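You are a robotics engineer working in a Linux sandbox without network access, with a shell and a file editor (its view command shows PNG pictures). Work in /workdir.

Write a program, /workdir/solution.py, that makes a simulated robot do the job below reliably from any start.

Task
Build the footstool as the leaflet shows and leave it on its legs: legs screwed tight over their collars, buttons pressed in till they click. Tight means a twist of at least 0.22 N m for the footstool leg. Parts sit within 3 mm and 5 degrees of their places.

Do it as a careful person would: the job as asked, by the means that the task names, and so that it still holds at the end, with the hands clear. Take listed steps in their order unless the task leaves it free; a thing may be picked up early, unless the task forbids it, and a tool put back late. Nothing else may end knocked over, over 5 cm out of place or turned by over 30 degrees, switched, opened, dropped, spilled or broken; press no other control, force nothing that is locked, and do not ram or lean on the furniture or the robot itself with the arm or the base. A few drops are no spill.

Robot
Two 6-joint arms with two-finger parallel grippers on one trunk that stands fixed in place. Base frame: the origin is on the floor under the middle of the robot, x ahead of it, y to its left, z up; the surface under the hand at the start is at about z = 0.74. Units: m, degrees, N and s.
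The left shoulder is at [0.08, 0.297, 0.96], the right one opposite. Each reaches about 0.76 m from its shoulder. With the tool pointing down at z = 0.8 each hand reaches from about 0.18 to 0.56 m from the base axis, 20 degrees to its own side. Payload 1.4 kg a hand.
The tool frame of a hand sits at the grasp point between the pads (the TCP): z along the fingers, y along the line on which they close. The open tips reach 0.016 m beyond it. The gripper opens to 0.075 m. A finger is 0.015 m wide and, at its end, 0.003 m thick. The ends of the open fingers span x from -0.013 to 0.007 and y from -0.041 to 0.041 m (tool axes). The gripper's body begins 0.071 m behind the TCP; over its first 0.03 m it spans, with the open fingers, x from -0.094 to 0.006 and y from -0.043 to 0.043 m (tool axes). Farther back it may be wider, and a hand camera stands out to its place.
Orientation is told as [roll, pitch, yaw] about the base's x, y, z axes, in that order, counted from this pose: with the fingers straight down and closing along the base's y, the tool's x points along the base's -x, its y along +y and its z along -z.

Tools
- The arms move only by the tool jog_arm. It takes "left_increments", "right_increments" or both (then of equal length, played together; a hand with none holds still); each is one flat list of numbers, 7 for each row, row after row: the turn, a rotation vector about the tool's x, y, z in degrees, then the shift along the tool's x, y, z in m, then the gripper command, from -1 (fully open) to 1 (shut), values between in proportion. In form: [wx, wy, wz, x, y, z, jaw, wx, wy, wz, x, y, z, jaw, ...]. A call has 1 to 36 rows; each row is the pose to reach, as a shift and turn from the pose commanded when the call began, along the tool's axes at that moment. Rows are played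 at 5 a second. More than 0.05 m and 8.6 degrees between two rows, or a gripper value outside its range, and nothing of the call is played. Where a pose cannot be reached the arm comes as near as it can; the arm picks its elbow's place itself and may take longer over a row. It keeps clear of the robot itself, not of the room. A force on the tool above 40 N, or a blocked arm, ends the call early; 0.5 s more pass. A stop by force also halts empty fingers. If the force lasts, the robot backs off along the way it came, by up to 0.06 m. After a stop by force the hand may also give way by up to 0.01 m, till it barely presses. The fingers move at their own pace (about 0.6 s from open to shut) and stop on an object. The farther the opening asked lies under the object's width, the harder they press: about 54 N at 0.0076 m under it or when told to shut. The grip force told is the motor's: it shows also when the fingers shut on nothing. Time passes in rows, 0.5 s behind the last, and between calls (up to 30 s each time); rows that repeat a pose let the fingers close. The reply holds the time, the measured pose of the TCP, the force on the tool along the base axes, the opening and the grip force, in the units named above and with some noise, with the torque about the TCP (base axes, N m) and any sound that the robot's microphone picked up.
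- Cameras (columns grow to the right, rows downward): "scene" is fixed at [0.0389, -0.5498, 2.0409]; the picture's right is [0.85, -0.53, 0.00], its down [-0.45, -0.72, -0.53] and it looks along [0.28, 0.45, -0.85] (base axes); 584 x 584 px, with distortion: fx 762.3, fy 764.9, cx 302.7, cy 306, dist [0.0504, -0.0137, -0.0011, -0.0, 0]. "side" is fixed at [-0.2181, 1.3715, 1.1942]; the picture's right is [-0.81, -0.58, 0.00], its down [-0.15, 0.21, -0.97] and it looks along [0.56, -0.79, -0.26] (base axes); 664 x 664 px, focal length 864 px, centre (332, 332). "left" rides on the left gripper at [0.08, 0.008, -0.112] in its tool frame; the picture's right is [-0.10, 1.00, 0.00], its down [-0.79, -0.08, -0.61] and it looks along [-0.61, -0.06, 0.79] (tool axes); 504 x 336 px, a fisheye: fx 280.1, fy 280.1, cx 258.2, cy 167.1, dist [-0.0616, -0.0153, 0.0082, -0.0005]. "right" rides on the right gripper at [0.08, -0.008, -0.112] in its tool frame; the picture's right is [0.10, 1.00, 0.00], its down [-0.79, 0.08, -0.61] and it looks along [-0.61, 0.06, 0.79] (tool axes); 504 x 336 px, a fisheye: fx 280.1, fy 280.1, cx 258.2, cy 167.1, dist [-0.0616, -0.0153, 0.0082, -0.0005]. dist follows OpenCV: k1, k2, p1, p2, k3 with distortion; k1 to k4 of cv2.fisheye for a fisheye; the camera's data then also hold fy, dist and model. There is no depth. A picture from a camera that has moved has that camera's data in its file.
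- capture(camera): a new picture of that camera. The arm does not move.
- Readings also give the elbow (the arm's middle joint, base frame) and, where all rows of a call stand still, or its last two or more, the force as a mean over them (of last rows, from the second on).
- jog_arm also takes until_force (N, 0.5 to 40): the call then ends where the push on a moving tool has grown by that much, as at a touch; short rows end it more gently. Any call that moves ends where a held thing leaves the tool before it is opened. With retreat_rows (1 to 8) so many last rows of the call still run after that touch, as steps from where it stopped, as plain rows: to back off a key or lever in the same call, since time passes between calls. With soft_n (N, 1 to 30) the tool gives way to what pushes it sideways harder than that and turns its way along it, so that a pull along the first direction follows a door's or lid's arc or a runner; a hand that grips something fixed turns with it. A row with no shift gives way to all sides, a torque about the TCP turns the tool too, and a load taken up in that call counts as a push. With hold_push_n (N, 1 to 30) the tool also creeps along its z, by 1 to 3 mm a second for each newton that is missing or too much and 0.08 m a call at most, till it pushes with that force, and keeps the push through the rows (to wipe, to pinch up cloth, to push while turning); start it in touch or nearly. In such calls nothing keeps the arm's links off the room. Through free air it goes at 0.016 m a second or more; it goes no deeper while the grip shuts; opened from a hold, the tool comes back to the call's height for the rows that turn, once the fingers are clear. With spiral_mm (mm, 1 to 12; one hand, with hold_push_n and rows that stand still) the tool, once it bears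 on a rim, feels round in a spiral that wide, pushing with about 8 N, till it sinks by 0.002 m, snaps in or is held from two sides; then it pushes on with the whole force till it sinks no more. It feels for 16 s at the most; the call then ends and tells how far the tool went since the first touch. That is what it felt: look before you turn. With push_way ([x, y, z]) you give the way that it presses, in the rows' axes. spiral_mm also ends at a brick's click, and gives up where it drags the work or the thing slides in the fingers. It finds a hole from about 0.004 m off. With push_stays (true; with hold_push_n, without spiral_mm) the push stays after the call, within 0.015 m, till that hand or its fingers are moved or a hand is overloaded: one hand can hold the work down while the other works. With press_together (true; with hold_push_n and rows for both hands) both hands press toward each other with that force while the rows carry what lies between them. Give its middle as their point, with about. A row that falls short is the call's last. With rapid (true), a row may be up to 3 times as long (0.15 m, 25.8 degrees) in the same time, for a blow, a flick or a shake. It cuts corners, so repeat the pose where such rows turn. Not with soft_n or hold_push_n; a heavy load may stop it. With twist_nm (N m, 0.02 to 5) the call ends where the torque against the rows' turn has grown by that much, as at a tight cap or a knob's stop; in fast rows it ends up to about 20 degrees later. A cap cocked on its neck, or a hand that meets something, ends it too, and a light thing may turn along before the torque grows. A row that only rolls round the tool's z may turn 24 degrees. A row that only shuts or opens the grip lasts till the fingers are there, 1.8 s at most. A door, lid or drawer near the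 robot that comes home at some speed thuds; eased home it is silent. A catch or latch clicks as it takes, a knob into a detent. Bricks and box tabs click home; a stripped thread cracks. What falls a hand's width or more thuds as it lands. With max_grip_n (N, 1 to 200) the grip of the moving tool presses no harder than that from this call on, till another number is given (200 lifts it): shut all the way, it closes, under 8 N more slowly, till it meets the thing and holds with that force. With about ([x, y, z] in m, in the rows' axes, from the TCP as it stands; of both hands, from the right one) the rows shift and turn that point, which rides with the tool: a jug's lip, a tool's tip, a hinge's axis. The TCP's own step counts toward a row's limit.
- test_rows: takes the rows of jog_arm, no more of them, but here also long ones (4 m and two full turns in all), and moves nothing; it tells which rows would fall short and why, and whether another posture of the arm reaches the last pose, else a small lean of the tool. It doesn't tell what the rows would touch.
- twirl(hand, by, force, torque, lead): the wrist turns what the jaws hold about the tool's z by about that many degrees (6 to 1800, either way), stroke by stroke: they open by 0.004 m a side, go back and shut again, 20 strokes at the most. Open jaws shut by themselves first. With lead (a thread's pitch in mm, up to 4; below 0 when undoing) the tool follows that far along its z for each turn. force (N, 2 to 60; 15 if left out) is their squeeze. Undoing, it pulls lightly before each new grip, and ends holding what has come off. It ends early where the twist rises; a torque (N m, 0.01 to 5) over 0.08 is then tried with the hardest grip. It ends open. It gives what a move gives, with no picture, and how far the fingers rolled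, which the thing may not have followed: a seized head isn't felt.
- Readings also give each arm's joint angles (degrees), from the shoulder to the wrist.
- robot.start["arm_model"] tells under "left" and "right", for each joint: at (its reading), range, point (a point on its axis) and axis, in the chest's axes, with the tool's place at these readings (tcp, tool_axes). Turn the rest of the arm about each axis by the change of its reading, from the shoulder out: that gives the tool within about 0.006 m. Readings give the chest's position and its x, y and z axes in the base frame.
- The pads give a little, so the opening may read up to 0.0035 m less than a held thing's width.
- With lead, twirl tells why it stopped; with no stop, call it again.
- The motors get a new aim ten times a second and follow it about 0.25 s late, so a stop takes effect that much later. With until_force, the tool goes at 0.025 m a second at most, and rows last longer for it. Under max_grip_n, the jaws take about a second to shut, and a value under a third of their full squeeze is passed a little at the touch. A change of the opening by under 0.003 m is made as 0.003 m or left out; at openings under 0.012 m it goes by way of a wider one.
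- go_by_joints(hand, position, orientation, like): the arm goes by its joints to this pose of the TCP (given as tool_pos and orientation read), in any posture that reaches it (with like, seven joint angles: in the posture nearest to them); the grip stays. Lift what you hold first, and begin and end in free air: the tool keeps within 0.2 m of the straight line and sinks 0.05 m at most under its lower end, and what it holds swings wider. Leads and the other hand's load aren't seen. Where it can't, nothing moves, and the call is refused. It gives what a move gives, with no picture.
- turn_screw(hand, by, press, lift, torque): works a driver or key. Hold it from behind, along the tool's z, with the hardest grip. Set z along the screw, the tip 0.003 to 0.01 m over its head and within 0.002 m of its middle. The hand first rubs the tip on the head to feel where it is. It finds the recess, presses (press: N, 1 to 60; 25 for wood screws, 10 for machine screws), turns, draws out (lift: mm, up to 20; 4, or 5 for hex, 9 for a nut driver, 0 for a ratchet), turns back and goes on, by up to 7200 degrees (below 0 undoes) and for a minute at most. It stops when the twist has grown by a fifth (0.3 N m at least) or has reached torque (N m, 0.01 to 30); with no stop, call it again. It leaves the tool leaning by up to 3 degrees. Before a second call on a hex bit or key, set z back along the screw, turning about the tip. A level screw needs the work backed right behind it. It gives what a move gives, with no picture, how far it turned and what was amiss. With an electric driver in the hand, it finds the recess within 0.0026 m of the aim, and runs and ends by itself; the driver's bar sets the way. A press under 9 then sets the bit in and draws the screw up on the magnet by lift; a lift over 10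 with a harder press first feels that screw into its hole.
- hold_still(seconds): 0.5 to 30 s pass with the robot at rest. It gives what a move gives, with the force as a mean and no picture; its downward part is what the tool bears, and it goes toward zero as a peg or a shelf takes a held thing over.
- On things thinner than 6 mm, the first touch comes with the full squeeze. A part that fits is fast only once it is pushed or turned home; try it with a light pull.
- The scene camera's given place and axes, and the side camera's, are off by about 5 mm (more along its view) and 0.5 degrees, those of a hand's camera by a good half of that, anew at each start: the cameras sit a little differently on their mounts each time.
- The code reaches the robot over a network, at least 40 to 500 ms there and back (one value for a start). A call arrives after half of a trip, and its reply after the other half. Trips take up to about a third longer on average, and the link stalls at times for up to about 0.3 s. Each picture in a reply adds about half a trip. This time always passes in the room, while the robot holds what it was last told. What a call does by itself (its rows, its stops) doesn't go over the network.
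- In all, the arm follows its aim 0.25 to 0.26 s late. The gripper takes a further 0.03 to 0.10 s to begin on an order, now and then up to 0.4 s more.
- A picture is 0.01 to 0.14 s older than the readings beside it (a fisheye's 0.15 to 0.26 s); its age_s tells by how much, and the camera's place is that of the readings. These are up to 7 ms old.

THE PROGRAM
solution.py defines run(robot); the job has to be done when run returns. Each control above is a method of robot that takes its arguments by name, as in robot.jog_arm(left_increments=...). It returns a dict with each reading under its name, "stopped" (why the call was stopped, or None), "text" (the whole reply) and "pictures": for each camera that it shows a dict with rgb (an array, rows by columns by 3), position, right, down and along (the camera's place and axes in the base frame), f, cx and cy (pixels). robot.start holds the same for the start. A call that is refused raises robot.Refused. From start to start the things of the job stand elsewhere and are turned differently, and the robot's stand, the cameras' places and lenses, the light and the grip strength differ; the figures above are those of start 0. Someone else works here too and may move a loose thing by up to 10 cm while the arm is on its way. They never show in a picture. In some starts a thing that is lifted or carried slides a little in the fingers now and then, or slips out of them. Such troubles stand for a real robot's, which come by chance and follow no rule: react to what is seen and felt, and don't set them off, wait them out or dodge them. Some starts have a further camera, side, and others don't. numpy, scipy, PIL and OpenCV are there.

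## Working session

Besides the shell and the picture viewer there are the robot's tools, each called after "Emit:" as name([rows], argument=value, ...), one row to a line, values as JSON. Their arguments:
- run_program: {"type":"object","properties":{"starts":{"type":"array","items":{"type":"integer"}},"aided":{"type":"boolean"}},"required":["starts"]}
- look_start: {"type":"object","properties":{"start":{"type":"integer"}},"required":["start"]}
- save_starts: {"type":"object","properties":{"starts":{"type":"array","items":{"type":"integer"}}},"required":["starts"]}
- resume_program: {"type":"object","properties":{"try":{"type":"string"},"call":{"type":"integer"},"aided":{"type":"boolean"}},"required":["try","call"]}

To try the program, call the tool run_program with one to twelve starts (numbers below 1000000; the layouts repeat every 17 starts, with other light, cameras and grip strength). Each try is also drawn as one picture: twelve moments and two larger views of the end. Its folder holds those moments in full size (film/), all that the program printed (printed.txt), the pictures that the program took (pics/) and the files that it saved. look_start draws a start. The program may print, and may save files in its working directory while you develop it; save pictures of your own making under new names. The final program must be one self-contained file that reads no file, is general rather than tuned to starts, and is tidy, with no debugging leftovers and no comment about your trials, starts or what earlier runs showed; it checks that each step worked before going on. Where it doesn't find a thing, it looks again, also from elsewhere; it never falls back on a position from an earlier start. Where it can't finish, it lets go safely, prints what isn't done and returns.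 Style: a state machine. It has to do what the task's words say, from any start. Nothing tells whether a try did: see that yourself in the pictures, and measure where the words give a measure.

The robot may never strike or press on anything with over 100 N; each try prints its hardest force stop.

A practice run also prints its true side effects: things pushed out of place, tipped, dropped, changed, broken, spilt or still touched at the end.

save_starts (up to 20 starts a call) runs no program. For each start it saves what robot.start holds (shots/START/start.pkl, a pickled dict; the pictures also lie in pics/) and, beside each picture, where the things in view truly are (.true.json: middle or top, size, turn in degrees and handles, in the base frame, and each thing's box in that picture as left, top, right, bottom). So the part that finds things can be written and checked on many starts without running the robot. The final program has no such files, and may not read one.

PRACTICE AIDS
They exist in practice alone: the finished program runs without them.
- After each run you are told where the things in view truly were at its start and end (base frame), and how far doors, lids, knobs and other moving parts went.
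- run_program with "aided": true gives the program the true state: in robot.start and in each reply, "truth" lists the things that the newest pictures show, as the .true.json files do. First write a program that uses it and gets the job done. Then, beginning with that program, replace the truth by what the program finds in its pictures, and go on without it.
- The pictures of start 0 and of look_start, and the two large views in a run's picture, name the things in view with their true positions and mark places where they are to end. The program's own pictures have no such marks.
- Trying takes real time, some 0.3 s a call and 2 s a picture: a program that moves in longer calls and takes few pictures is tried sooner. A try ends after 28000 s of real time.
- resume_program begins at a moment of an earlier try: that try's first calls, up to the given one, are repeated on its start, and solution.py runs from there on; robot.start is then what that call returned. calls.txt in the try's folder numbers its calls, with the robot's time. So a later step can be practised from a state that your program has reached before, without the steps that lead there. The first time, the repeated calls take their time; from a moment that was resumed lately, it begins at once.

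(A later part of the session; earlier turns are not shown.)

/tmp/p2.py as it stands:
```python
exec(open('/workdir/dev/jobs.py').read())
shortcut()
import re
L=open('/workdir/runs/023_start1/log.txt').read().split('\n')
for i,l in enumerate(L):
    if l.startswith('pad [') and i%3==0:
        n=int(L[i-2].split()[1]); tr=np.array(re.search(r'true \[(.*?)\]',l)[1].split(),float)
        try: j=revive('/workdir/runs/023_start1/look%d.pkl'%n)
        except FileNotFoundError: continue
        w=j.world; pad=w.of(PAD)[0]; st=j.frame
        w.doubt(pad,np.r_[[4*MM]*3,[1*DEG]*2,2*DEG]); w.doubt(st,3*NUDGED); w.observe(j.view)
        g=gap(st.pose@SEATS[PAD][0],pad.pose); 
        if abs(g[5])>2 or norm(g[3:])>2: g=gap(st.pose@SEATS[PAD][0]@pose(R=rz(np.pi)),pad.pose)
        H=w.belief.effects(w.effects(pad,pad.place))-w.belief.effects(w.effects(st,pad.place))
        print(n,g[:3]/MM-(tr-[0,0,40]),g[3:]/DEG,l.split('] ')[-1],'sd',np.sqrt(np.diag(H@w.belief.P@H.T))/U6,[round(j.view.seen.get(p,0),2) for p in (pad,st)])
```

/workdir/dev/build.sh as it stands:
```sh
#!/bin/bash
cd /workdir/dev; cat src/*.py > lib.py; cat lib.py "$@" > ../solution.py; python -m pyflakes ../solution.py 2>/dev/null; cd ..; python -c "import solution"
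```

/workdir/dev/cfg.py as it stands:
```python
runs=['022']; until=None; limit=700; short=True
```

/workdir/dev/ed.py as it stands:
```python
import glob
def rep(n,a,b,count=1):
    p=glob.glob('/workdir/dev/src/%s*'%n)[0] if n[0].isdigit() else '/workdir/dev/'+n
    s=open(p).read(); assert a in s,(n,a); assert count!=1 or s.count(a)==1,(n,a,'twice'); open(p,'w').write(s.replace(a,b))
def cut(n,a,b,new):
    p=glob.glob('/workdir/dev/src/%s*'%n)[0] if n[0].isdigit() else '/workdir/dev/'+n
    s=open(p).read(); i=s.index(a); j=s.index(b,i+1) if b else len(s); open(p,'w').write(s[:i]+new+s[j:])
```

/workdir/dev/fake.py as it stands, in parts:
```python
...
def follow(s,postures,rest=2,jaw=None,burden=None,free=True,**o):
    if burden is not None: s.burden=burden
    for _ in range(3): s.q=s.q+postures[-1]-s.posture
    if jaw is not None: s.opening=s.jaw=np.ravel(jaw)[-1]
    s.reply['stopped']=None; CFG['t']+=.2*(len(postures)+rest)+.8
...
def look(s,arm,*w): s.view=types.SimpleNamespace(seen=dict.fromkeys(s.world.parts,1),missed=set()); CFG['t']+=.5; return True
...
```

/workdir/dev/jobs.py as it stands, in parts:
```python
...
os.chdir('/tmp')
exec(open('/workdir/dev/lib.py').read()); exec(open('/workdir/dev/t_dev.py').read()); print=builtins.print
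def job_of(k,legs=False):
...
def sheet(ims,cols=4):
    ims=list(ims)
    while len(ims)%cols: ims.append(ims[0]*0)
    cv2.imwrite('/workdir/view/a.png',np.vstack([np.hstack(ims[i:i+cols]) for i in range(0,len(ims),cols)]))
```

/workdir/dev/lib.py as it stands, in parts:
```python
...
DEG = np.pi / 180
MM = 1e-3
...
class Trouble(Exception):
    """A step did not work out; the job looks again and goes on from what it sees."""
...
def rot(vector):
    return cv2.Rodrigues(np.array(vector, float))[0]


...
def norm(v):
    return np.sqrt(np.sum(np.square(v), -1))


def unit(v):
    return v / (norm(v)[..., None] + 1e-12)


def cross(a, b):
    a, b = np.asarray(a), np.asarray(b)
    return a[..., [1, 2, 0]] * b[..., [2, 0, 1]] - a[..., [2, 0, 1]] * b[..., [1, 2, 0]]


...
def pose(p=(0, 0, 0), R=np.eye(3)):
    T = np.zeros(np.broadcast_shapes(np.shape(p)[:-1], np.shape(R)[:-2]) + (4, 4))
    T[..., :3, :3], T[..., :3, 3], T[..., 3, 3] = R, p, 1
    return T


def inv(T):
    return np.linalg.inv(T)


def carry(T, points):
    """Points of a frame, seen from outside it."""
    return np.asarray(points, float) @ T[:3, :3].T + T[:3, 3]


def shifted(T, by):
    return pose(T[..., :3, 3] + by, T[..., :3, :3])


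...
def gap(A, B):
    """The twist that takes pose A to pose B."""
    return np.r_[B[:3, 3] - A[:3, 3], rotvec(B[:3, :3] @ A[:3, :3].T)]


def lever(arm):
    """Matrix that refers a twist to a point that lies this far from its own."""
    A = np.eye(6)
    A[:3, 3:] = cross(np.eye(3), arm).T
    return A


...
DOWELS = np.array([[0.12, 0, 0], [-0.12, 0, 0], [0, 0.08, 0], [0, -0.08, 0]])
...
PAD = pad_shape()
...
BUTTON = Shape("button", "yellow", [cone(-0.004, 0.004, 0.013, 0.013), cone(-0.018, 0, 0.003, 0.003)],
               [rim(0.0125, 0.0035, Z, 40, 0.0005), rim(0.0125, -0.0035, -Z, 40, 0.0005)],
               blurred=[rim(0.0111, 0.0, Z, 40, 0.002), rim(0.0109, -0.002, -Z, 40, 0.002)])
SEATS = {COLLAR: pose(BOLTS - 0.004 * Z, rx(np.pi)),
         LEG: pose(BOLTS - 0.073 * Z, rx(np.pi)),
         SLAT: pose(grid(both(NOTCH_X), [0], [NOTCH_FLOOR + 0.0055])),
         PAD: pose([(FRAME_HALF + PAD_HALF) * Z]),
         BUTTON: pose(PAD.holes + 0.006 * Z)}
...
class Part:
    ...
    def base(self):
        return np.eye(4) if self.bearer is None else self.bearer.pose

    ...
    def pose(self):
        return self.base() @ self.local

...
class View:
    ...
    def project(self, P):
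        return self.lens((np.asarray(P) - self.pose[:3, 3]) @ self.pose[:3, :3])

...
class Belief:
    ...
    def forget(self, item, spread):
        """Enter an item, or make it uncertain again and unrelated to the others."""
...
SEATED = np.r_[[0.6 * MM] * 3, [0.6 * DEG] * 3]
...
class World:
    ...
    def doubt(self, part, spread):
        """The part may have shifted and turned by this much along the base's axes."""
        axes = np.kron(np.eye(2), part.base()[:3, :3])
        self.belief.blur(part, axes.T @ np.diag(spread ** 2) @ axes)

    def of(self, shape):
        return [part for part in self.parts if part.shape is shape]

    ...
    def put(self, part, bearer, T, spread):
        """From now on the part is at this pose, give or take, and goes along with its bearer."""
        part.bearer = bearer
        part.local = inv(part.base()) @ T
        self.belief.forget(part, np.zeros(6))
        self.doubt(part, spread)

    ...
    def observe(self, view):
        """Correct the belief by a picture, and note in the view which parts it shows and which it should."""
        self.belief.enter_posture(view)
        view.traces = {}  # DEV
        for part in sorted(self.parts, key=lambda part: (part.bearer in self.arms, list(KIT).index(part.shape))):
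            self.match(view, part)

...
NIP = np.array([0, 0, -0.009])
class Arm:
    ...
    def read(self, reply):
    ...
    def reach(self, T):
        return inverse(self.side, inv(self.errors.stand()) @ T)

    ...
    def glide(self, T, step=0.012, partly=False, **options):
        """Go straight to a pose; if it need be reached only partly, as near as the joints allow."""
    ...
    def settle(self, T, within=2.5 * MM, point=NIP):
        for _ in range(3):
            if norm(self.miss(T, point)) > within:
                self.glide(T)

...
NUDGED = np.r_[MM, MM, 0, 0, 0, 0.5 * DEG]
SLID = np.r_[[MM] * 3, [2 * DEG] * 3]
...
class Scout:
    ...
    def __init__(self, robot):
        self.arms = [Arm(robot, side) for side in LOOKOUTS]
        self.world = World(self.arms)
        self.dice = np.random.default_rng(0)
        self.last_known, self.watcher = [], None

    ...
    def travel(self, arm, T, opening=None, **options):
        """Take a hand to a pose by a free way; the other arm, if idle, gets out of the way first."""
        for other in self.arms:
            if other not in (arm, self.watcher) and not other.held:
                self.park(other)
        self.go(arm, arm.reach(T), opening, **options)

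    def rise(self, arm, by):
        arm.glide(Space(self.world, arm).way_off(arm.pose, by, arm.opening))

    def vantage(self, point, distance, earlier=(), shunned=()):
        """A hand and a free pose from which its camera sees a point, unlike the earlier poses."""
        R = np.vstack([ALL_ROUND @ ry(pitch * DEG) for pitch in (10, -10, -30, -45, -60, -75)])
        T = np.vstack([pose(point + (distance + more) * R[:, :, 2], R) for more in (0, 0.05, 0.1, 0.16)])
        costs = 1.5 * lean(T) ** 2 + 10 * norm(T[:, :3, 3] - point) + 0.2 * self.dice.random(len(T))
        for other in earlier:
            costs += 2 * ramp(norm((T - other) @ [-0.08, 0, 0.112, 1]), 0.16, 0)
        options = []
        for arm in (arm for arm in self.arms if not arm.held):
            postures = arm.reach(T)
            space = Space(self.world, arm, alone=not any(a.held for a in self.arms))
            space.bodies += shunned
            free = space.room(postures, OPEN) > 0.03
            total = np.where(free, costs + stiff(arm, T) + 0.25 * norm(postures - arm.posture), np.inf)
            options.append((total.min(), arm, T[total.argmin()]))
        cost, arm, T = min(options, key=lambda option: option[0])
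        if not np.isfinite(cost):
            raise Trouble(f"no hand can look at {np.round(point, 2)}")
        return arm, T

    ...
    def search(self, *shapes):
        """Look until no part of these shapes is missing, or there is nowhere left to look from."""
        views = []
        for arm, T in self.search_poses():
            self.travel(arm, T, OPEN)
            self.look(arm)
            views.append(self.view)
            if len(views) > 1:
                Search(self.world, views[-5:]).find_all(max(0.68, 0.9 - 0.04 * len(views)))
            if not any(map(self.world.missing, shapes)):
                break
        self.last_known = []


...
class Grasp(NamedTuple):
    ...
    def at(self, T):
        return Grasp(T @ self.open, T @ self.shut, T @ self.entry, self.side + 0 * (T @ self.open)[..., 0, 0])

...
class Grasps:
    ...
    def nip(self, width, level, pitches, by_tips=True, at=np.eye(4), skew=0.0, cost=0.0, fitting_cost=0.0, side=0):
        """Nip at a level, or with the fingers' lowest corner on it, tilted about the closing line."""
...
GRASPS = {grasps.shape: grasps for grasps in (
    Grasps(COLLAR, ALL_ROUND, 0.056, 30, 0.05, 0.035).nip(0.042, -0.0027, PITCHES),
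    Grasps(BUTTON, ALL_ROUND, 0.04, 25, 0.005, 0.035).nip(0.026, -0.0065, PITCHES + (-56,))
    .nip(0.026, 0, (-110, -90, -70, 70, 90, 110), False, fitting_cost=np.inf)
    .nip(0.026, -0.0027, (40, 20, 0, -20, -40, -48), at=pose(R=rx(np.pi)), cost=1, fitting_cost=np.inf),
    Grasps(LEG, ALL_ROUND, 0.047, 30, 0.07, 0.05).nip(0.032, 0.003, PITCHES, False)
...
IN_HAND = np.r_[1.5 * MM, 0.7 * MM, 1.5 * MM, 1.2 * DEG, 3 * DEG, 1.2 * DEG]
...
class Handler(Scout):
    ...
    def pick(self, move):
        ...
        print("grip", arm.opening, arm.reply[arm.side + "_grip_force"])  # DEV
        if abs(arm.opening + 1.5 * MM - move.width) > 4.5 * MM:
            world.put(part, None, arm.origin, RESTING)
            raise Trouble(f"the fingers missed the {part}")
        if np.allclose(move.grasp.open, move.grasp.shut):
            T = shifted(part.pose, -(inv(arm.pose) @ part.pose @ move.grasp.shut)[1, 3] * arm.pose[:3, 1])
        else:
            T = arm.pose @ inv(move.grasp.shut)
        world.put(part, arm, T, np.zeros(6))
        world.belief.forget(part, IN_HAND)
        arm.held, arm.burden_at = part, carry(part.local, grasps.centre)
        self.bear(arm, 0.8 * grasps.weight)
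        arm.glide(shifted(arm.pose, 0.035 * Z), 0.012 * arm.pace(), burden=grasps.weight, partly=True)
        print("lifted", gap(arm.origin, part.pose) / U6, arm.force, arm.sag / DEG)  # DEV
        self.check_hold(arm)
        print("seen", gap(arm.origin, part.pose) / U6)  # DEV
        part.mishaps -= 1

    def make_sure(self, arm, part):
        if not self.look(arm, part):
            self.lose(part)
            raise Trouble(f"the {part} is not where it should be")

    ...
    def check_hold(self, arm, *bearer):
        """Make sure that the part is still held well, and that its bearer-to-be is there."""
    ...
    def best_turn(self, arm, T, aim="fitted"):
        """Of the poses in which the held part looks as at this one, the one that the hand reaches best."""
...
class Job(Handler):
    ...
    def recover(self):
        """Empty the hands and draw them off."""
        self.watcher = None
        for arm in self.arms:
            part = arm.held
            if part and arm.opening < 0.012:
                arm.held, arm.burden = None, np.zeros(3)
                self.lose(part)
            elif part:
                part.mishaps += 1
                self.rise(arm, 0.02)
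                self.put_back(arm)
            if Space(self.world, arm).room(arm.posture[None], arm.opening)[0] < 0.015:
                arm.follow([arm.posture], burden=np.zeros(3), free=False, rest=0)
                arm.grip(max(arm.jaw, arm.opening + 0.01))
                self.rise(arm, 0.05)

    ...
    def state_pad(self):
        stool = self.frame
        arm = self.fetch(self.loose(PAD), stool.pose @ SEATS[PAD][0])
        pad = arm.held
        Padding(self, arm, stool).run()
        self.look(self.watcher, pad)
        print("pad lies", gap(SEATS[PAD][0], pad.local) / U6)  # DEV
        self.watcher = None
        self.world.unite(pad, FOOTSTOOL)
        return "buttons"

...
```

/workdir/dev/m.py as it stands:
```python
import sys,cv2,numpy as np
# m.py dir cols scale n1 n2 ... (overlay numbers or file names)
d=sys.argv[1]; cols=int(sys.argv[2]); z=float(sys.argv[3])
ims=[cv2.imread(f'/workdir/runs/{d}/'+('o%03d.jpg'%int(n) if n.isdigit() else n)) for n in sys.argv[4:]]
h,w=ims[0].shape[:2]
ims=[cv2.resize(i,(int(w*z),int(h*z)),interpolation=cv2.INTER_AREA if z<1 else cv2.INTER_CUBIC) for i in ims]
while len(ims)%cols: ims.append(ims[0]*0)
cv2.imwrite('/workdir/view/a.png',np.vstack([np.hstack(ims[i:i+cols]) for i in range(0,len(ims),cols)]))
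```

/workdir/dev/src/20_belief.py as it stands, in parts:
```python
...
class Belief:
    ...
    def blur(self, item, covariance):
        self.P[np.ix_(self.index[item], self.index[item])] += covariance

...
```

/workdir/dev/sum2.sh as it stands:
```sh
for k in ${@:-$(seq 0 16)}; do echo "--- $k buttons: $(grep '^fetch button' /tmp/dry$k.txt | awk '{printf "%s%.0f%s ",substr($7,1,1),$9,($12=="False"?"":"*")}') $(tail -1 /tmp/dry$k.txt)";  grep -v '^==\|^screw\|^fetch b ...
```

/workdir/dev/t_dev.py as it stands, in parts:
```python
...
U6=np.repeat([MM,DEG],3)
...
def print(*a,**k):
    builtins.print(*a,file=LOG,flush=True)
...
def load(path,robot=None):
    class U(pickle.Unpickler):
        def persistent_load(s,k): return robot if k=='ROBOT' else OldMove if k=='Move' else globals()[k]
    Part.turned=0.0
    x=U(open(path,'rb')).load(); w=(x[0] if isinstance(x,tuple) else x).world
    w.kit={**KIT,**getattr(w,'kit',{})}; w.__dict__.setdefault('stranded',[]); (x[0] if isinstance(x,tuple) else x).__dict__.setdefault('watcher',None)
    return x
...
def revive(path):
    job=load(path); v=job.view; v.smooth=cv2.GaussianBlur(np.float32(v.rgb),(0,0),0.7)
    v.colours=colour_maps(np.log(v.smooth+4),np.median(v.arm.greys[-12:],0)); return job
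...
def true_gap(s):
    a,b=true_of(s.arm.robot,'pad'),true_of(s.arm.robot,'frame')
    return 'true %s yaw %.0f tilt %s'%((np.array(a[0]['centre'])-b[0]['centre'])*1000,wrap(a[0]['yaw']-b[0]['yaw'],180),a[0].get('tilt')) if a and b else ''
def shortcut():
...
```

```bash
cd /workdir/dev && python - <<'E'
s=open('/tmp/p2.py').read()
s=s.replace("w.doubt(pad,np.r_[[4*MM]*3,[1*DEG]*2,2*DEG]); w.doubt(st,3*NUDGED); w.observe(j.view)","""arm=pad.bearer; nip=carry(arm.pose,NIP); hinge=cross(arm.move.grasp.at(pad.pose).back,Z)
        pad.local=inv(arm.pose)@pose(nip,rot(float(sys.argv[1])*DEG*hinge))@shifted(pad.pose,-nip)
        A=lever(pad.local[:3,3]-NIP); w.belief.blur(pad,A@np.diag(np.r_[[2*MM]*3,[3*DEG]*3]**2)@A.T); w.doubt(st,3*NUDGED); w.observe(j.view)""")
open('/tmp/p3.py','w').write(s)
E
python /tmp/p3.py 3 | cut -c1-120;python /tmp/p3.py -3 | cut -c1-120 | head -4; sed -n 1,75p src/20_belief.py
```

```text
502 [-1.49 -0.66 -0.92] [ 1.43 -0.16  0.33] yaw 0 tilt 1 sd [1.04 0.59 1.64 0.8  0.48 0.39] [np.float64(0.97), np.float6
505 [-0.13  0.52 -0.62] [ 1.28 -0.66 -0.09] yaw 0 tilt 1 sd [1.13 0.59 1.66 0.81 0.47 0.4 ] [np.float64(0.97), np.float6
509 [ 0.35 -0.26 -1.1 ] [2.01 1.45 0.94] yaw 1 tilt 2 sd [1.15 0.62 1.63 0.8  0.49 0.42] [np.float64(0.94), np.float64(0
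514 [-1.25  0.48 -1.7 ] [2.42 1.61 0.85] yaw 1 tilt 2 sd [1.1  0.59 1.65 0.81 0.49 0.4 ] [np.float64(0.97), np.float64(0
558 [-2.08 -0.51 -1.21] [0.59 0.36 0.5 ] yaw -1 tilt 0 sd [1.05 0.63 1.64 0.81 0.47 0.43] [np.float64(0.97), np.float64(
594 [-1.93 -0.23 -1.79] [-0.61 -0.21 -0.11] yaw -1 tilt 2 sd [1.23 0.71 1.63 0.8  0.46 0.38] [np.float64(0.95), np.float
599 [-1.11 -0.16 -1.56] [2.4  1.23 0.51] yaw 0 tilt 2 sd [1.11 0.61 1.58 0.78 0.46 0.33] [np.float64(0.98), np.float64(0
604 [-1.83 -0.65 -1.44] [1.88 1.51 0.15] yaw -1 tilt 1 sd [1.07 0.58 1.57 0.79 0.45 0.33] [np.float64(0.97), np.float64(
657 [-2.23 -0.3  -1.41] [0.63 0.57 0.  ] yaw -1 tilt 0 sd [1.02 0.57 1.62 0.81 0.47 0.33] [np.float64(0.97), np.float64(
660 [-2.83  0.02 -0.87] [1.5  0.38 0.92] yaw 0 tilt 0 sd [1.05 0.63 1.64 0.81 0.49 0.36] [np.float64(0.97), np.float64(0
663 [-2.39 -0.71 -2.1 ] [2.33 1.41 0.36] yaw 0 tilt 1 sd [1.13 0.63 1.65 0.82 0.48 0.36] [np.float64(0.95), np.float64(0
667 [-2.3  -0.77 -1.45] [2.59 0.92 0.2 ] yaw -1 tilt 1 sd [1.05 0.61 1.64 0.82 0.48 0.36] [np.float64(0.97), np.float64(
502 [-0.73 -0.67  0.96] [ 0.49 -0.66  0.38] yaw 0 tilt 1 sd [1.01 0.58 1.61 0.78 0.47 0.38] [np.float64(0.97), np.float6
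505 [0.28 0.25 0.7 ] [ 0.62 -1.04  0.16] yaw 0 tilt 1 sd [1.08 0.58 1.61 0.79 0.46 0.4 ] [np.float64(1.0), np.float64(0.
509 [ 0.72 -0.15  0.31] [1.31 1.02 0.87] yaw 1 tilt 2 sd [1.13 0.61 1.61 0.79 0.47 0.42] [np.float64(0.97), np.float64(0
514 [-0.25  0.22  0.12] [1.5  1.07 1.1 ] yaw 1 tilt 2 sd [1.06 0.59 1.59 0.78 0.47 0.4 ] [np.float64(0.97), np.float64(0


# ---------------------------------------------------------------- joint estimate

class Belief:
    """A Kalman filter over items (arm errors, landmarks, parts) that can each be corrected."""

    def __init__(self):
        self.index = {}
        self.P = np.zeros((0, 0))

    def forget(self, item, spread):
        """Enter an item, or make it uncertain again and unrelated to the others."""
        spread = np.asarray(spread, float)
        if item not in self.index:
            self.index[item] = np.arange(len(spread)) + len(self.P)
            self.P = np.pad(self.P, (0, len(spread)))
        i = self.index[item]
        self.P[i, :] = self.P[:, i] = 0
        self.P[i, i] = spread ** 2

    def drop(self, items):
        for item in items:
            del self.index[item]
        kept = np.concatenate(list(self.index.values()))
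        self.P = self.P[np.ix_(kept, kept)]
        self.index = {item: np.searchsorted(kept, i) for item, i in self.index.items()}

    def blur(self, item, covariance):
        self.P[np.ix_(self.index[item], self.index[item])] += covariance

    def fade(self, item, part, kept, spread):
        i = self.index[item][part]
        self.P[i, :] *= kept[:, None]
        self.P[:, i] *= kept
        self.P[i, i] += (1 - kept ** 2) * spread ** 2

    def effects(self, pieces):
        H = np.zeros((len(pieces[0][1]), len(self.P)))
        for item, matrix in pieces:
            H[:, self.index[item]] += matrix
        return H

    def update(self, H, misfit):
        """Take in measurements whose noise has been scaled to one."""
        HP = H @ self.P
        gain = np.linalg.solve(HP @ H.T + np.eye(len(H)), HP).T
        step = gain @ misfit
        self.P = self.P - gain @ HP
        self.P = (self.P + self.P.T) / 2
        for item, i in self.index.items():
            item.correct(step[i])

    def enter_posture(self, view):
        """What no model of the arm explains holds only near the posture where it was seen."""
        errors, q = view.arm.errors, view.posture[0]
        way = np.abs(q - errors.last_seen)
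        kept = 0.97 * np.exp(-way / (6 * DEG) - norm(way) / (40 * DEG))
        self.fade(errors, Errors.STRAY, kept, Errors.SPREAD[Errors.STRAY])
        errors.values[Errors.STRAY] *= kept
        errors.last_seen = q


class Landmark:
    """A hole or a button's head, as a point."""

    LEVELS = {"dot": (TABLE + 0.018, 0.018), "oval": (TABLE + 0.0185, 0.003)}

    def __init__(self, kind, place):
        self.kind, self.place, self.sightings = kind, place, 0

    def correct(self, step):
        self.place = self.place + step
```

```bash
cd /workdir/dev && cat > src/75_pad.py <<'E'


# ---------------------------------------------------------------- fitting the pad

class Padding:
    """Sets the held pad's dowels into the frame's holes, the one farthest from the hand first."""

    TILT = 2.3 * DEG

    def __init__(self, handler, arm, stool):
        self.handler, self.world, self.arm, self.pad, self.stool = handler, handler.world, arm, arm.held, stool
        lifted = handler.best_turn(arm, shifted(stool.pose @ SEATS[PAD][0], 0.024 * Z))
        self.seat = inv(stool.pose) @ shifted(lifted, -0.024 * Z)
        tips = DOWELS + PAD.foot
        self.dowel = tips[(tips @ arm.move.grasp.back).argmin()]

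    @property
    def back(self):
        return self.arm.move.grasp.at(self.stool.pose @ self.seat).back

    def over_seat(self, height, tilt=TILT):
        """The hand's pose with the pad's far dowel this high over its seat, and the near side raised by a tilt."""
        T = shifted(self.stool.pose @ self.seat, height * Z)
        tip = carry(T, self.dowel)
        return pose(tip, rot(tilt * cross(self.back, Z))) @ shifted(T, -tip) @ inv(self.pad.local)

    def is_down(self, within):
        off = gap(self.stool.pose @ self.seat, self.pad.pose)
        print("pad", off / U6, self.arm.force, true_gap(self))  # DEV
        return off[2] < within and norm(off[:2]) < 4 * MM

    def hover(self):
        arm = self.arm
        for height in (0.025, 0.016, 0.016):
            self.handler.check_hold(arm, self.stool)
            self.is_down(0)  # DEV
            arm.settle(self.over_seat(height), MM, carry(self.pad.local, self.dowel))

    def rub(self, width):
        """Bear on the far dowel and zigzag across its hole; once it is in, the pad turns about it."""
        arm, start, weight = self.arm, self.over_seat(2 * MM), GRASPS[PAD].weight
        along = unit(start[:3, 2] * [1, 1, 0])
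        arm.glide(start, 0.003, burden=0.75 * weight, free=False, partly=True)
        phases = np.linspace(0, 2 * np.pi, 71)[1:, None]
        path = 0.7 * width * np.sin(10 * phases) * along + width * np.sin(phases) * cross(Z, along)
        for stretch in np.split(path, 5):
            if not self.is_down(0.009):
                arm.follow(arm.reach(shifted(start, stretch)), free=False)
        arm.glide(self.over_seat(0.0, 0.5 * DEG), 0.003, burden=0.3 * weight, free=False, partly=True)
        self.world.doubt(self.stool, 2 * NUDGED)
        self.world.doubt(self.pad, 0.5 * SLID)

    def let_go(self):
        """Open the hand so that its lower finger stays where it is, and draw that out from under the pad."""
        arm, pad = self.arm, self.pad
        arm.held = None
        self.world.put(pad, None, self.stool.pose @ self.seat, 3 * SEATED)
        arm.glide(shifted(arm.pose, 6 * MM * Z), 0.003, jaw=arm.opening + 0.012, burden=np.zeros(3), free=False, partly=True)
        arm.glide(shifted(arm.pose, 0.022 * self.back), 0.004, free=False, partly=True)
        self.handler.rise(arm, 0.025)
        self.world.doubt(self.stool, 2 * NUDGED)
        self.handler.make_sure(arm, pad)

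    def run(self):
        arm = self.arm
        self.handler.travel(arm, self.over_seat(0.045))
        for width in (4 * MM, 6 * MM, 5 * MM, 8 * MM):
            self.hover()
            self.rub(width)
            self.handler.check_hold(arm, self.stool)
            if self.is_down(5 * MM):
                self.let_go()
                break
            arm.glide(self.over_seat(0.02), 0.004, burden=GRASPS[PAD].weight, partly=True)
        if arm.held or not self.is_down(4 * MM):
            raise Trouble(f"the dowels of the {self.pad} do not go in")
        self.world.put(self.pad, self.stool, self.stool.pose @ self.seat, SEATED)
E
python - <<'E'
from ed import *
rep('75',"for stretch in np.split","for piece in np.split"); rep('75',"start, stretch)","start, piece)")
rep('90','''        self.look(self.watcher, pad)
        print("pad lies", gap(SEATS[PAD][0], pad.local) / U6)  # DEV
        self.watcher = None
''','')
rep('90',"        self.watcher = None\n","")
rep('55',"self.last_known, self.watcher = [], None","self.last_known = []")
rep('55',"if other not in (arm, self.watcher) and not other.held:","if other is not arm and not other.held:")
rep('55',"earlier=(), shunned=()):","earlier=()):")
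rep('55',"            space.bodies += shunned\n","")
rep('30','''        """The part may have shifted and turned by this much along the base's axes."""
        axes = np.kron(np.eye(2), part.base()[:3, :3])
        self.belief.blur(part, axes.T @ np.diag(spread ** 2) @ axes)
''','''        """The part may have shifted and turned by this much: along the base's axes, or a hand's and about its nip."""
        held = part.bearer in self.arms
        A = lever(part.local[:3, 3] - NIP) if held else np.kron(np.eye(2), part.base()[:3, :3].T)
        self.belief.blur(part, A @ np.diag(spread ** 2) @ A.T)
''')
rep('60',"""        world.put(part, arm, T, np.zeros(6))
        world.belief.forget(part, IN_HAND)
""","""        world.put(part, arm, T, IN_HAND * (2.5 if part.shape is PAD else 1))
""")
rep('t_dev.py',"; (x[0] if isinstance(x,tuple) else x).__dict__.setdefault('watcher',None)","")
E
grep -n 'watcher\|shunned=' src/*.py; grep -n 'doubt(\|\.put(' src/65_screw.py; bash build.sh t_dev.py; BEGIN=pad UNTIL=buttons timeout 550 python fake.py 1 4; bash sum2.sh 1 4
```

```text
src/60_handle.py:203:    def free_spots(self, part, arms, shunned=(), size=None):
55:        self.world.doubt(self.leg.bearer, 2 * NUDGED)
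56:        self.world.doubt(self.leg, np.eye(6)[2] * MM)
--- 1 buttons:  == end cpu 2 t 44
pad left 2.2 pitch 72;
--- 4 buttons:  == end cpu 2 t 44
pad left 4.1 pitch 72;
```

```bash
cd /workdir/dev && sed -i 's/self.is_down(0.009)/self.is_down(7.5 * MM)/' src/75_pad.py && bash build.sh t_dev.py; echo "runs=['022']; until=None; limit=600; short=True" > cfg.py
```

```text
(no output)
```

Emit:
resume_program(try="022_start1", call=420, aided=true)

```text
start 1: the program ran to its end; ended at 1497 s after 341 calls; force stops 0; side effects: none; picture: runs/024_start1/film.png
truly, at the start (base frame, m): footstool frame middle [0.472, 0.217, 0.762], turned 81.0 degrees; leg collar middle [0.449, -0.173, 0.744], turned -176.0 degrees; leg collar middle [0.473, -0.036, 0.744], turned 10.0 degrees; leg collar middle [0.506, -0.313, 0.744], turned 70.0 degrees; leg collar middle [0.226, -0.024, 0.744], turned 70.0 degrees; footstool slat middle [0.248, 0.305, 0.746], turned 159.0 degrees; footstool slat middle [0.255, 0.122, 0.746], turned 4.0 degrees; footstool pad middle [0.41, 0.593, 0.767], turned -93.0 degrees; footstool leg middle [0.501, -0.241, 0.805], turned -52.0 degrees; footstool leg middle [0.553, 0.024, 0.805], turned -103.0 degrees; footstool leg middle [0.552, -0.123, 0.805], turned 89.0 degrees; footstool leg middle [0.628, -0.189, 0.805], turned 89.0 degrees; footstool button middle [0.316, 0.107, 0.751], turned 38.0 degrees; footstool button middle [0.311, -0.299, 0.751], turned -86.0 degrees; footstool button middle [0.685, -0.197, 0.751], turned 143.0 degrees; footstool button middle [0.573, -0.037, 0.751], turned 45.0 degrees
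truly, at the end (base frame, m): footstool frame middle [0.439, 0.21, 0.885], turned 30.0 degrees; leg collar middle [0.449, -0.173, 0.744], turned -176.0 degrees; leg collar middle [0.473, -0.036, 0.744], turned 10.0 degrees; leg collar middle [0.506, -0.313, 0.744], turned 70.0 degrees; leg collar middle [0.226, -0.024, 0.744], turned 70.0 degrees; footstool slat middle [0.482, 0.235, 0.901], turned 30.0 degrees; footstool slat middle [0.395, 0.185, 0.901], turned 30.0 degrees; footstool pad middle [0.439, 0.211, 0.924], turned -150.0 degrees; footstool leg middle [0.376, 0.084, 0.805], turned -22.0 degrees; footstool leg middle [0.298, 0.219, 0.805], turned -135.0 degrees; footstool leg middle [0.502, 0.337, 0.805], turned 136.0 degrees; footstool leg middle [0.58, 0.202, 0.805], turned 152.0 degrees; footstool button middle [0.462, 0.292, 0.962], turned 113.0 degrees; footstool button middle [0.311, -0.299, 0.751], turned -86.0 degrees; footstool button middle [0.542, 0.224, 0.951], turned 36.0 degrees; footstool button middle [0.503, 0.293, 0.952], turned 74.0 degrees
resumed /workdir/runs/022_start1/state_420_762.4.pkl 0.0085
ended ('buttons', 761, 1496.7) t 1496.7 real 812 cpu 186
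```

```bash
cd /workdir; grep -v 'nudge\|^grasp\|^lifted\|^seen' runs/024_start1/log.txt | cut -c1-130 | head -120
```

```text
=== pad call 421 t 764 cpu 0
fetch pad at [0.409, 0.591, 0.772] left cost 3.4 pitch 72 False
 see 423 l [ 0.01 -0.32 -0.08] but:0.68/38
grip 0.0459 59.0
 see 435 l [ 0.25 -0.17  0.13] pad:1.00/4
 see 438 l [0.33 0.05 0.42] pad:0.76/38
slid 0.7647058823529411 1.0 [  6.15   6.96 -17.33   0.91  -9.63  -2.58] 0.0443
pad [ 9.84 -4.99 47.16  3.02  3.6   4.36] [-0.1 -0.1 -6.9] true [ 9. -4. 88.] yaw 4 tilt 4
 see 442 l [-0.18 -0.09 -0.23] pad:0.97/0
pad [ 0.52 -1.18 29.55  1.61  1.15 -0.29] [-0.1  0.3 -3.6] true [ 0. -1. 70.] yaw -1 tilt 2
 see 446 l [-0.08 -0.09 -0.  ] pad:1.00/0
pad [ 0.82 -1.33 18.56  1.92  1.24 -0.1 ] [ 0.2  0.6 -5.7] true [ 1. -1. 59.] yaw 0 tilt 2
pad [ 0.68 -1.29  5.97  2.65 -0.02 -0.13] [-0.1  1.3 -1.1] true [ 1. -1. 46.] yaw 0 tilt 3
pad [ 0.68 -1.29  5.97  2.65 -0.02 -0.13] [-0.1  1.3 -1.1] true [ 1. -1. 46.] yaw 0 tilt 3
pad [ 0.68 -1.29  5.97  2.65 -0.02 -0.13] [-0.1  1.3 -1.1] true [ 1. -1. 46.] yaw 0 tilt 3
pad [ 0.68 -1.29  5.97  2.65 -0.02 -0.13] [-0.1  1.3 -1.1] true [ 1. -1. 46.] yaw 0 tilt 3
pad [ 0.68 -1.29  5.97  2.65 -0.02 -0.13] [-0.1  1.3 -1.1] true [ 1. -1. 46.] yaw 0 tilt 3
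 see 449 l [-0.02  0.08  0.13] pad:1.00/0
pad [-0.77 -0.5   1.88  1.09 -0.42 -0.12] [-2.3 -1.1  0.9] true [ 0. -1. 42.] yaw 0 tilt 1
 see 453 l [-0.08 -0.4   0.01] 
pad [-0.78  0.09  0.84  1.12  0.55  0.59] [-0.9 -1.6  2.2] true [ 0.  1. 41.] yaw 0 tilt 1
=== buttons call 454 t 819 cpu 3
fetch button at [0.573, -0.039, 0.757] left cost 3.3 pitch 35 False
buttons: the left arm finds no free way
=== buttons call 455 t 824 cpu 7
fetch button at [0.42, -0.089, 0.757] left cost 1.8 pitch 28 False
buttons: the left arm finds no free way
=== buttons call 459 t 832 cpu 11
fetch button at [0.684, -0.197, 0.758] right cost 4.3 pitch 44 [0.28 0.06 0.76]
 see 465 r [0.14 2.37 2.08] 
 see 471 r [ 0.03 -0.81 -0.41] 
grip 0.0248 20.9
 see 475 r [-0.13 -0.16 -0.27] but:0.64/13
slid 0.64 1.0 [  8.83   0.22  -2.79 -10.72  -7.65  10.22] 0.0248
 see 477 r [-0.35 -0.77  0.23] but:1.00/1
put down [-1.3  -0.43 -1.46  0.1  -0.14  0.07] [0.3 0.5 1.4]
 see 483 r [-0.23  0.35  0.45] !but:0.42/-1
lost sight of the button at [0.274, 0.06, 0.758]
buttons: the button at [0.274, 0.06, 0.758] did not stay where it was put
=== buttons call 484 t 871 cpu 12
 see 489 r [ 0.68  0.43 -0.19] foo:0.99/25
 see 492 l [-0.36  0.35 -0.12] !col:0.15/-1
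  find button tilt 43 [270.84  64.87 753.46] match 0.88
fetch button at [0.271, 0.065, 0.753] left cost 5.2 pitch 40 False
 see 494 l [-0.2  -0.58 -0.17] !col:0.06/-1
 see 498 l [-0.31 -0.11  0.1 ] !col:0.06/-1
grip 0.0246 23.2
 see 502 l [ 0.16 -0.07  0.14] but:0.92/1
 see 505 l [-0.83 -0.26  0.39] but:1.00/2
 see 508 l [-0.02 -0.19  0.15] but:1.00/1
in hand [  2.97   0.09 -14.14] lean 0.3
  feel [ 0.01  0.32 -1.93] [ 0.  -0.7  3.1]
lowered [0.29 0.3  2.99 0.35 0.73 0.06] [-1.1 -1.9  2.9]
  press 9 [ 0.31 -0.65  0.53] [-2.4 -3.4 11.9]
  press 13 [-0.27 -1.01  0.67] [-1.9 -3.4 16.9]
  press 17 [-0.13 -1.3   0.64] [-3.3 -3.4 19.1]
 see 521 l [ 0.22  0.08 -0.18] 
released [ 1.04  1.67 -0.51  0.27 -0.15  0.21]
=== buttons call 522 t 932 cpu 15
 see 524 l [ 0.07  0.64 -0.11] 
HEARD snap
  press 10 [ 0.57 -0.22 -1.12] [-3.6  0.8 10.4]
=== buttons call 535 t 953 cpu 15
fetch button at [0.229, 0.635, 0.752] left cost 1.7 pitch 28 False
 see 537 l [-0.45 -0.18  0.05] 
 see 543 l [ 0.06 -0.42  0.2 ] 
grip 0.0246 21.0
 see 546 l [ 0.1   0.22 -0.18] but:0.93/20
 see 548 l [-0.1  -0.19 -0.18] !but:0.50/-1 but:0.93/10
 see 551 l [0.5  0.31 0.71] but:0.89/7
in hand [  0.39   0.03 -16.57] lean 0.9
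  feel [1.27 0.02 2.41] [ 4.  -0.3  1.6]
lowered [ 1.85  0.16  7.03 -0.48  0.12 -0.35] [4.  0.3 3.7]
 see 560 l [ 0.11 -0.16  0.38] but:0.92/3
in hand [  0.73  -0.26 -17.06] lean 2.1
  feel [-0.97 -0.11  2.02] [1.5 0.  3. ]
lowered [-0.23  0.33  6.48 -1.4   0.58  0.2 ] [-0.5  0.9  4.8]
  press 9 [-0.6   0.03 -1.17] [-2.2  1.2  5.6]
  press 13 [ 1.04 -0.24 -0.49] [-0.7  0.9 14.4]
  press 17 [ 1.04 -0.37 -0.31] [-0.5  1.5 18.6]
 see 573 l [-0.08  0.05 -0.32] 
released [ 0.8  -0.33  2.92 -0.21  0.24 -0.1 ]
=== buttons call 574 t 1007 cpu 16
 see 576 l [-0.19 -0.39  0.16] 
  press 10 [ 9.7  -0.49 18.69] [-0.4 -1.3  6.6]
  press 16 [10.72 -0.44 19.01] [-0.8  0.5 10.6]
  press 22 [13.04 -0.74 21.07] [ 2.9 -0.2 21.5]
  press 27 [12.88  0.1  22.5 ] [-0.3 -0.4 22.4]
=== buttons call 590 t 1029 cpu 16
 see 592 l [ 0.97 -0.32 -0.04] foo:1.00/31 !but:0.26/-1
lost sight of the button at [0.503, 0.292, 0.964]
buttons: the button at [0.503, 0.292, 0.964] is not in its hole
=== buttons call 593 t 1032 cpu 16
 see 595 l [-1.19  0.35  0.25] !but:0.53/-1
 see 597 l [-0.51 -0.14 -0.73] 
 see 599 l [0.14 0.2  0.18] 
 see 602 r [-0.28  0.09 -0.08] !but:0.53/-1
 see 604 r [-0.21  0.31 -0.  ] !but:0.53/-1
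 see 606 r [ 0.46 -0.71  0.16] 
 see 608 r [ 0.01  0.25 -0.08] 
 see 610 r [-0.17 -0.31  0.23] !col:0.15/-1
 see 612 r [-0.22  0.01 -0.48] 
 see 614 r [ 0.01  0.08 -0.07] rac:0.98/41 !col:0.17/-1
 see 617 l [ 0.52 -0.52  0.2 ] 
 see 619 l [-0.05  0.22 -0.28] 
 see 621 l [ 0.11 -0.2   0.18] 
fetch button at [0.245, -0.107, 0.758] left cost 1.5 pitch 28 False
 see 624 l [-0.94 -0.53  0.93] !col:0.22/-1
 see 627 l [ 1.19  0.39 -0.1 ] !col:0.28/-1
grip 0.0246 21.2
 see 635 l [-0.16  0.06 -0.11] !col:0.24/-1 but:0.59/14
slid 0.5925925925925926 1.0 [  2.67  -0.16  -6.07 -14.72  -1.43   6.45] 0.0246
 see 637 l [ 0.17 -1.24 -0.45] but:0.93/2
 see 640 l [ 0.21 -0.07  0.08] but:0.69/1
slid 0.6896551724137931 0.6896551724137931 [  2.44  -0.19  -5.73 -14.55   0.13   6.4 ] 0.0246
in hand [  1.05  -0.19 -17.35] lean 0.4
  feel [-1.19 -0.06  0.31] [ 0.1 -0.4  2.5]
lowered [-0.88 -0.05  5.29  0.17  0.17  0.25] [ 0.2 -0.4  3.6]
  press 9 [-0.27 -0.27 -0.63] [ 0.7  1.2 11.1]
  press 13 [ 0.62 -0.49 -0.08] [-3.1 -1.3 12.6]
```

```bash
cd /workdir && grep -v 'nudge\|^grasp\|^lifted\|^seen' runs/024_start1/log.txt | cut -c1-130 | sed -n '121,260p' | grep -v '^ see.*[]] $\|col:' ; cd dev; python m.py ../runs/024_start1 4 0.38 505 508 521 524 551 573 576 592
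```

```text
  press 17 [ 1.71 -0.24  1.55] [-1.7  0.3 19.3]
released [ 0.47 -0.19  2.88  0.59  0.31 -0.04]
=== buttons call 656 t 1194 cpu 70
 see 658 l [ 0.12  0.28 -0.31] !but:0.17/-1
lost sight of the button at [0.502, 0.292, 0.963]
buttons: the button at [0.502, 0.292, 0.963] is not in its hole
=== buttons call 659 t 1198 cpu 70
 see 665 l [-0.25  0.3   0.32] !but:0.54/-1
  find button tilt 9 [455.3   40.73 767.62] match 0.68
fetch button at [0.455, 0.041, 0.768] right cost 4.1 pitch 52 [0.28 0.06 0.76]
 see 688 r [-0.69  1.54  0.45] !but:0.00/-1
lost sight of the button at [0.455, 0.041, 0.768]
buttons: the button at [0.455, 0.041, 0.768] is not where it should be
=== buttons call 689 t 1306 cpu 115
  find button tilt 0 [ 494.7  -296.67  758.  ] match 0.74
 see 704 r [-0.32  1.13 -0.39] !but:0.30/-1
 see 708 r [-0.07  0.14 -0.22] !but:0.20/-1
 see 712 r [-0.44  0.27 -0.6 ] !but:0.07/-1
fetch button at [0.574, -0.039, 0.757] left cost 3.9 pitch 35 False
grip 0.0248 20.9
 see 729 l [-0.15  0.15 -0.46] but:0.89/3
 see 731 l [-0.05 -2.33  0.02] but:0.85/4
 see 736 l [ 1.22 -0.42  0.49] but:1.00/3
in hand [ -1.45  -0.5  -13.31] lean 3.1
  feel [15.47  0.15  3.34] [ 1.  -0.9  5.3]
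 see 747 l [-0.92  0.34 -0.66] but:0.89/2
in hand [ -1.19  -0.24 -13.96] lean 1.9
  feel [-0.43  0.63  2.55] [-0.4  0.3  7.2]
  feel [1.24 0.22 0.5 ] [-3.1 -0.7 -0.3]
lowered [ 1.97 -0.3   0.71  1.27  1.64 -0.41] [ 0.6 -0.2  1.9]
  press 9 [-0.23  0.41  1.21] [-0.2 -0.3 10.7]
  press 13 [0.53 0.29 1.61] [-2.1  1.3 12.1]
  press 17 [ 2.33 -0.73  4.62] [ 0.   0.2 20.3]
released [ 0.07 -0.09 -1.61  0.14  3.   -0.08]
=== buttons call 761 t 1497 cpu 186
```

View /workdir/view/a.png

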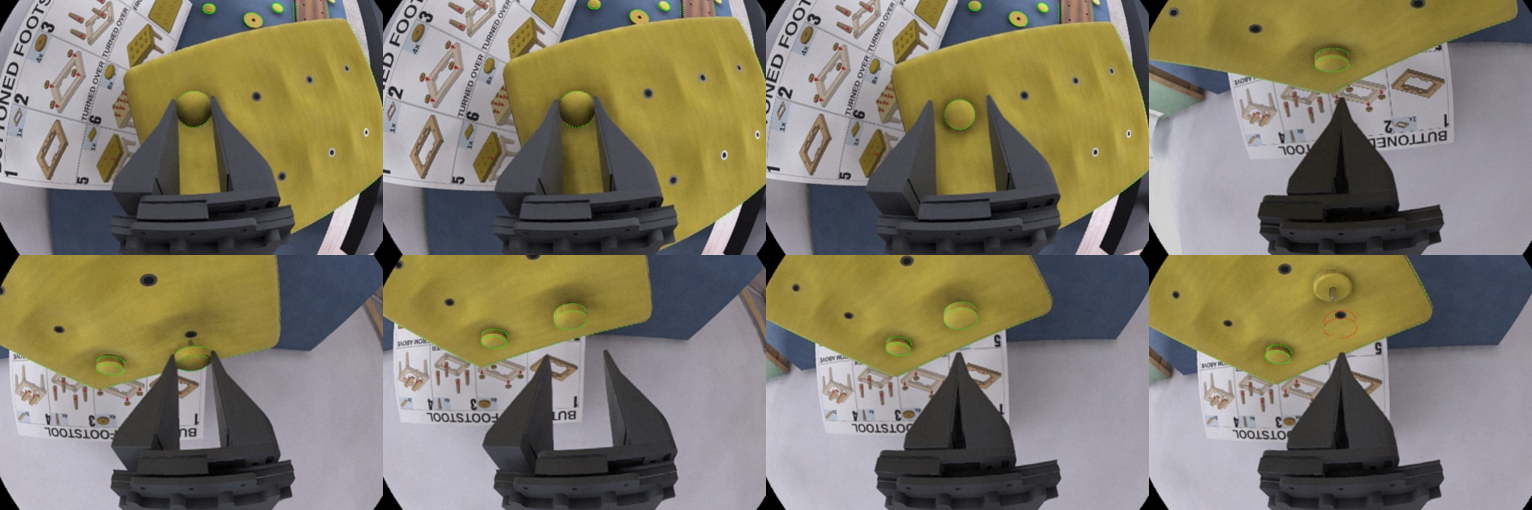

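```bash
cd /workdir/dev && cat > zb.py <<'E'
exec(open('/workdir/dev/jobs.py').read())
shortcut()
ims=[]
for n in map(int,sys.argv[2:]):
    j=revive('/workdir/runs/%s/look%03d.pkl'%(sys.argv[1],n)); v=j.view; w=j.world
    b=v.arm.held or min(w.of(BUTTON),key=lambda p:norm(p.place-v.arm.pose[:3,3]))
    u=v.project(b.place).astype(int); x0,y0=np.clip(u-38,0,[504-76,336-76])
    o=cv2.imread('/workdir/runs/%s/o%03d.jpg'%(sys.argv[1],n))[2*y0:2*y0+152,2*x0:2*x0+152]
    ims.append(cv2.resize(o,None,fx=2.5,fy=2.5,interpolation=cv2.INTER_CUBIC))
sheet(ims,4)
E
python zb.py 024_start1 546 548 551 573 635 637 640 508
```

```text
(no output)
```

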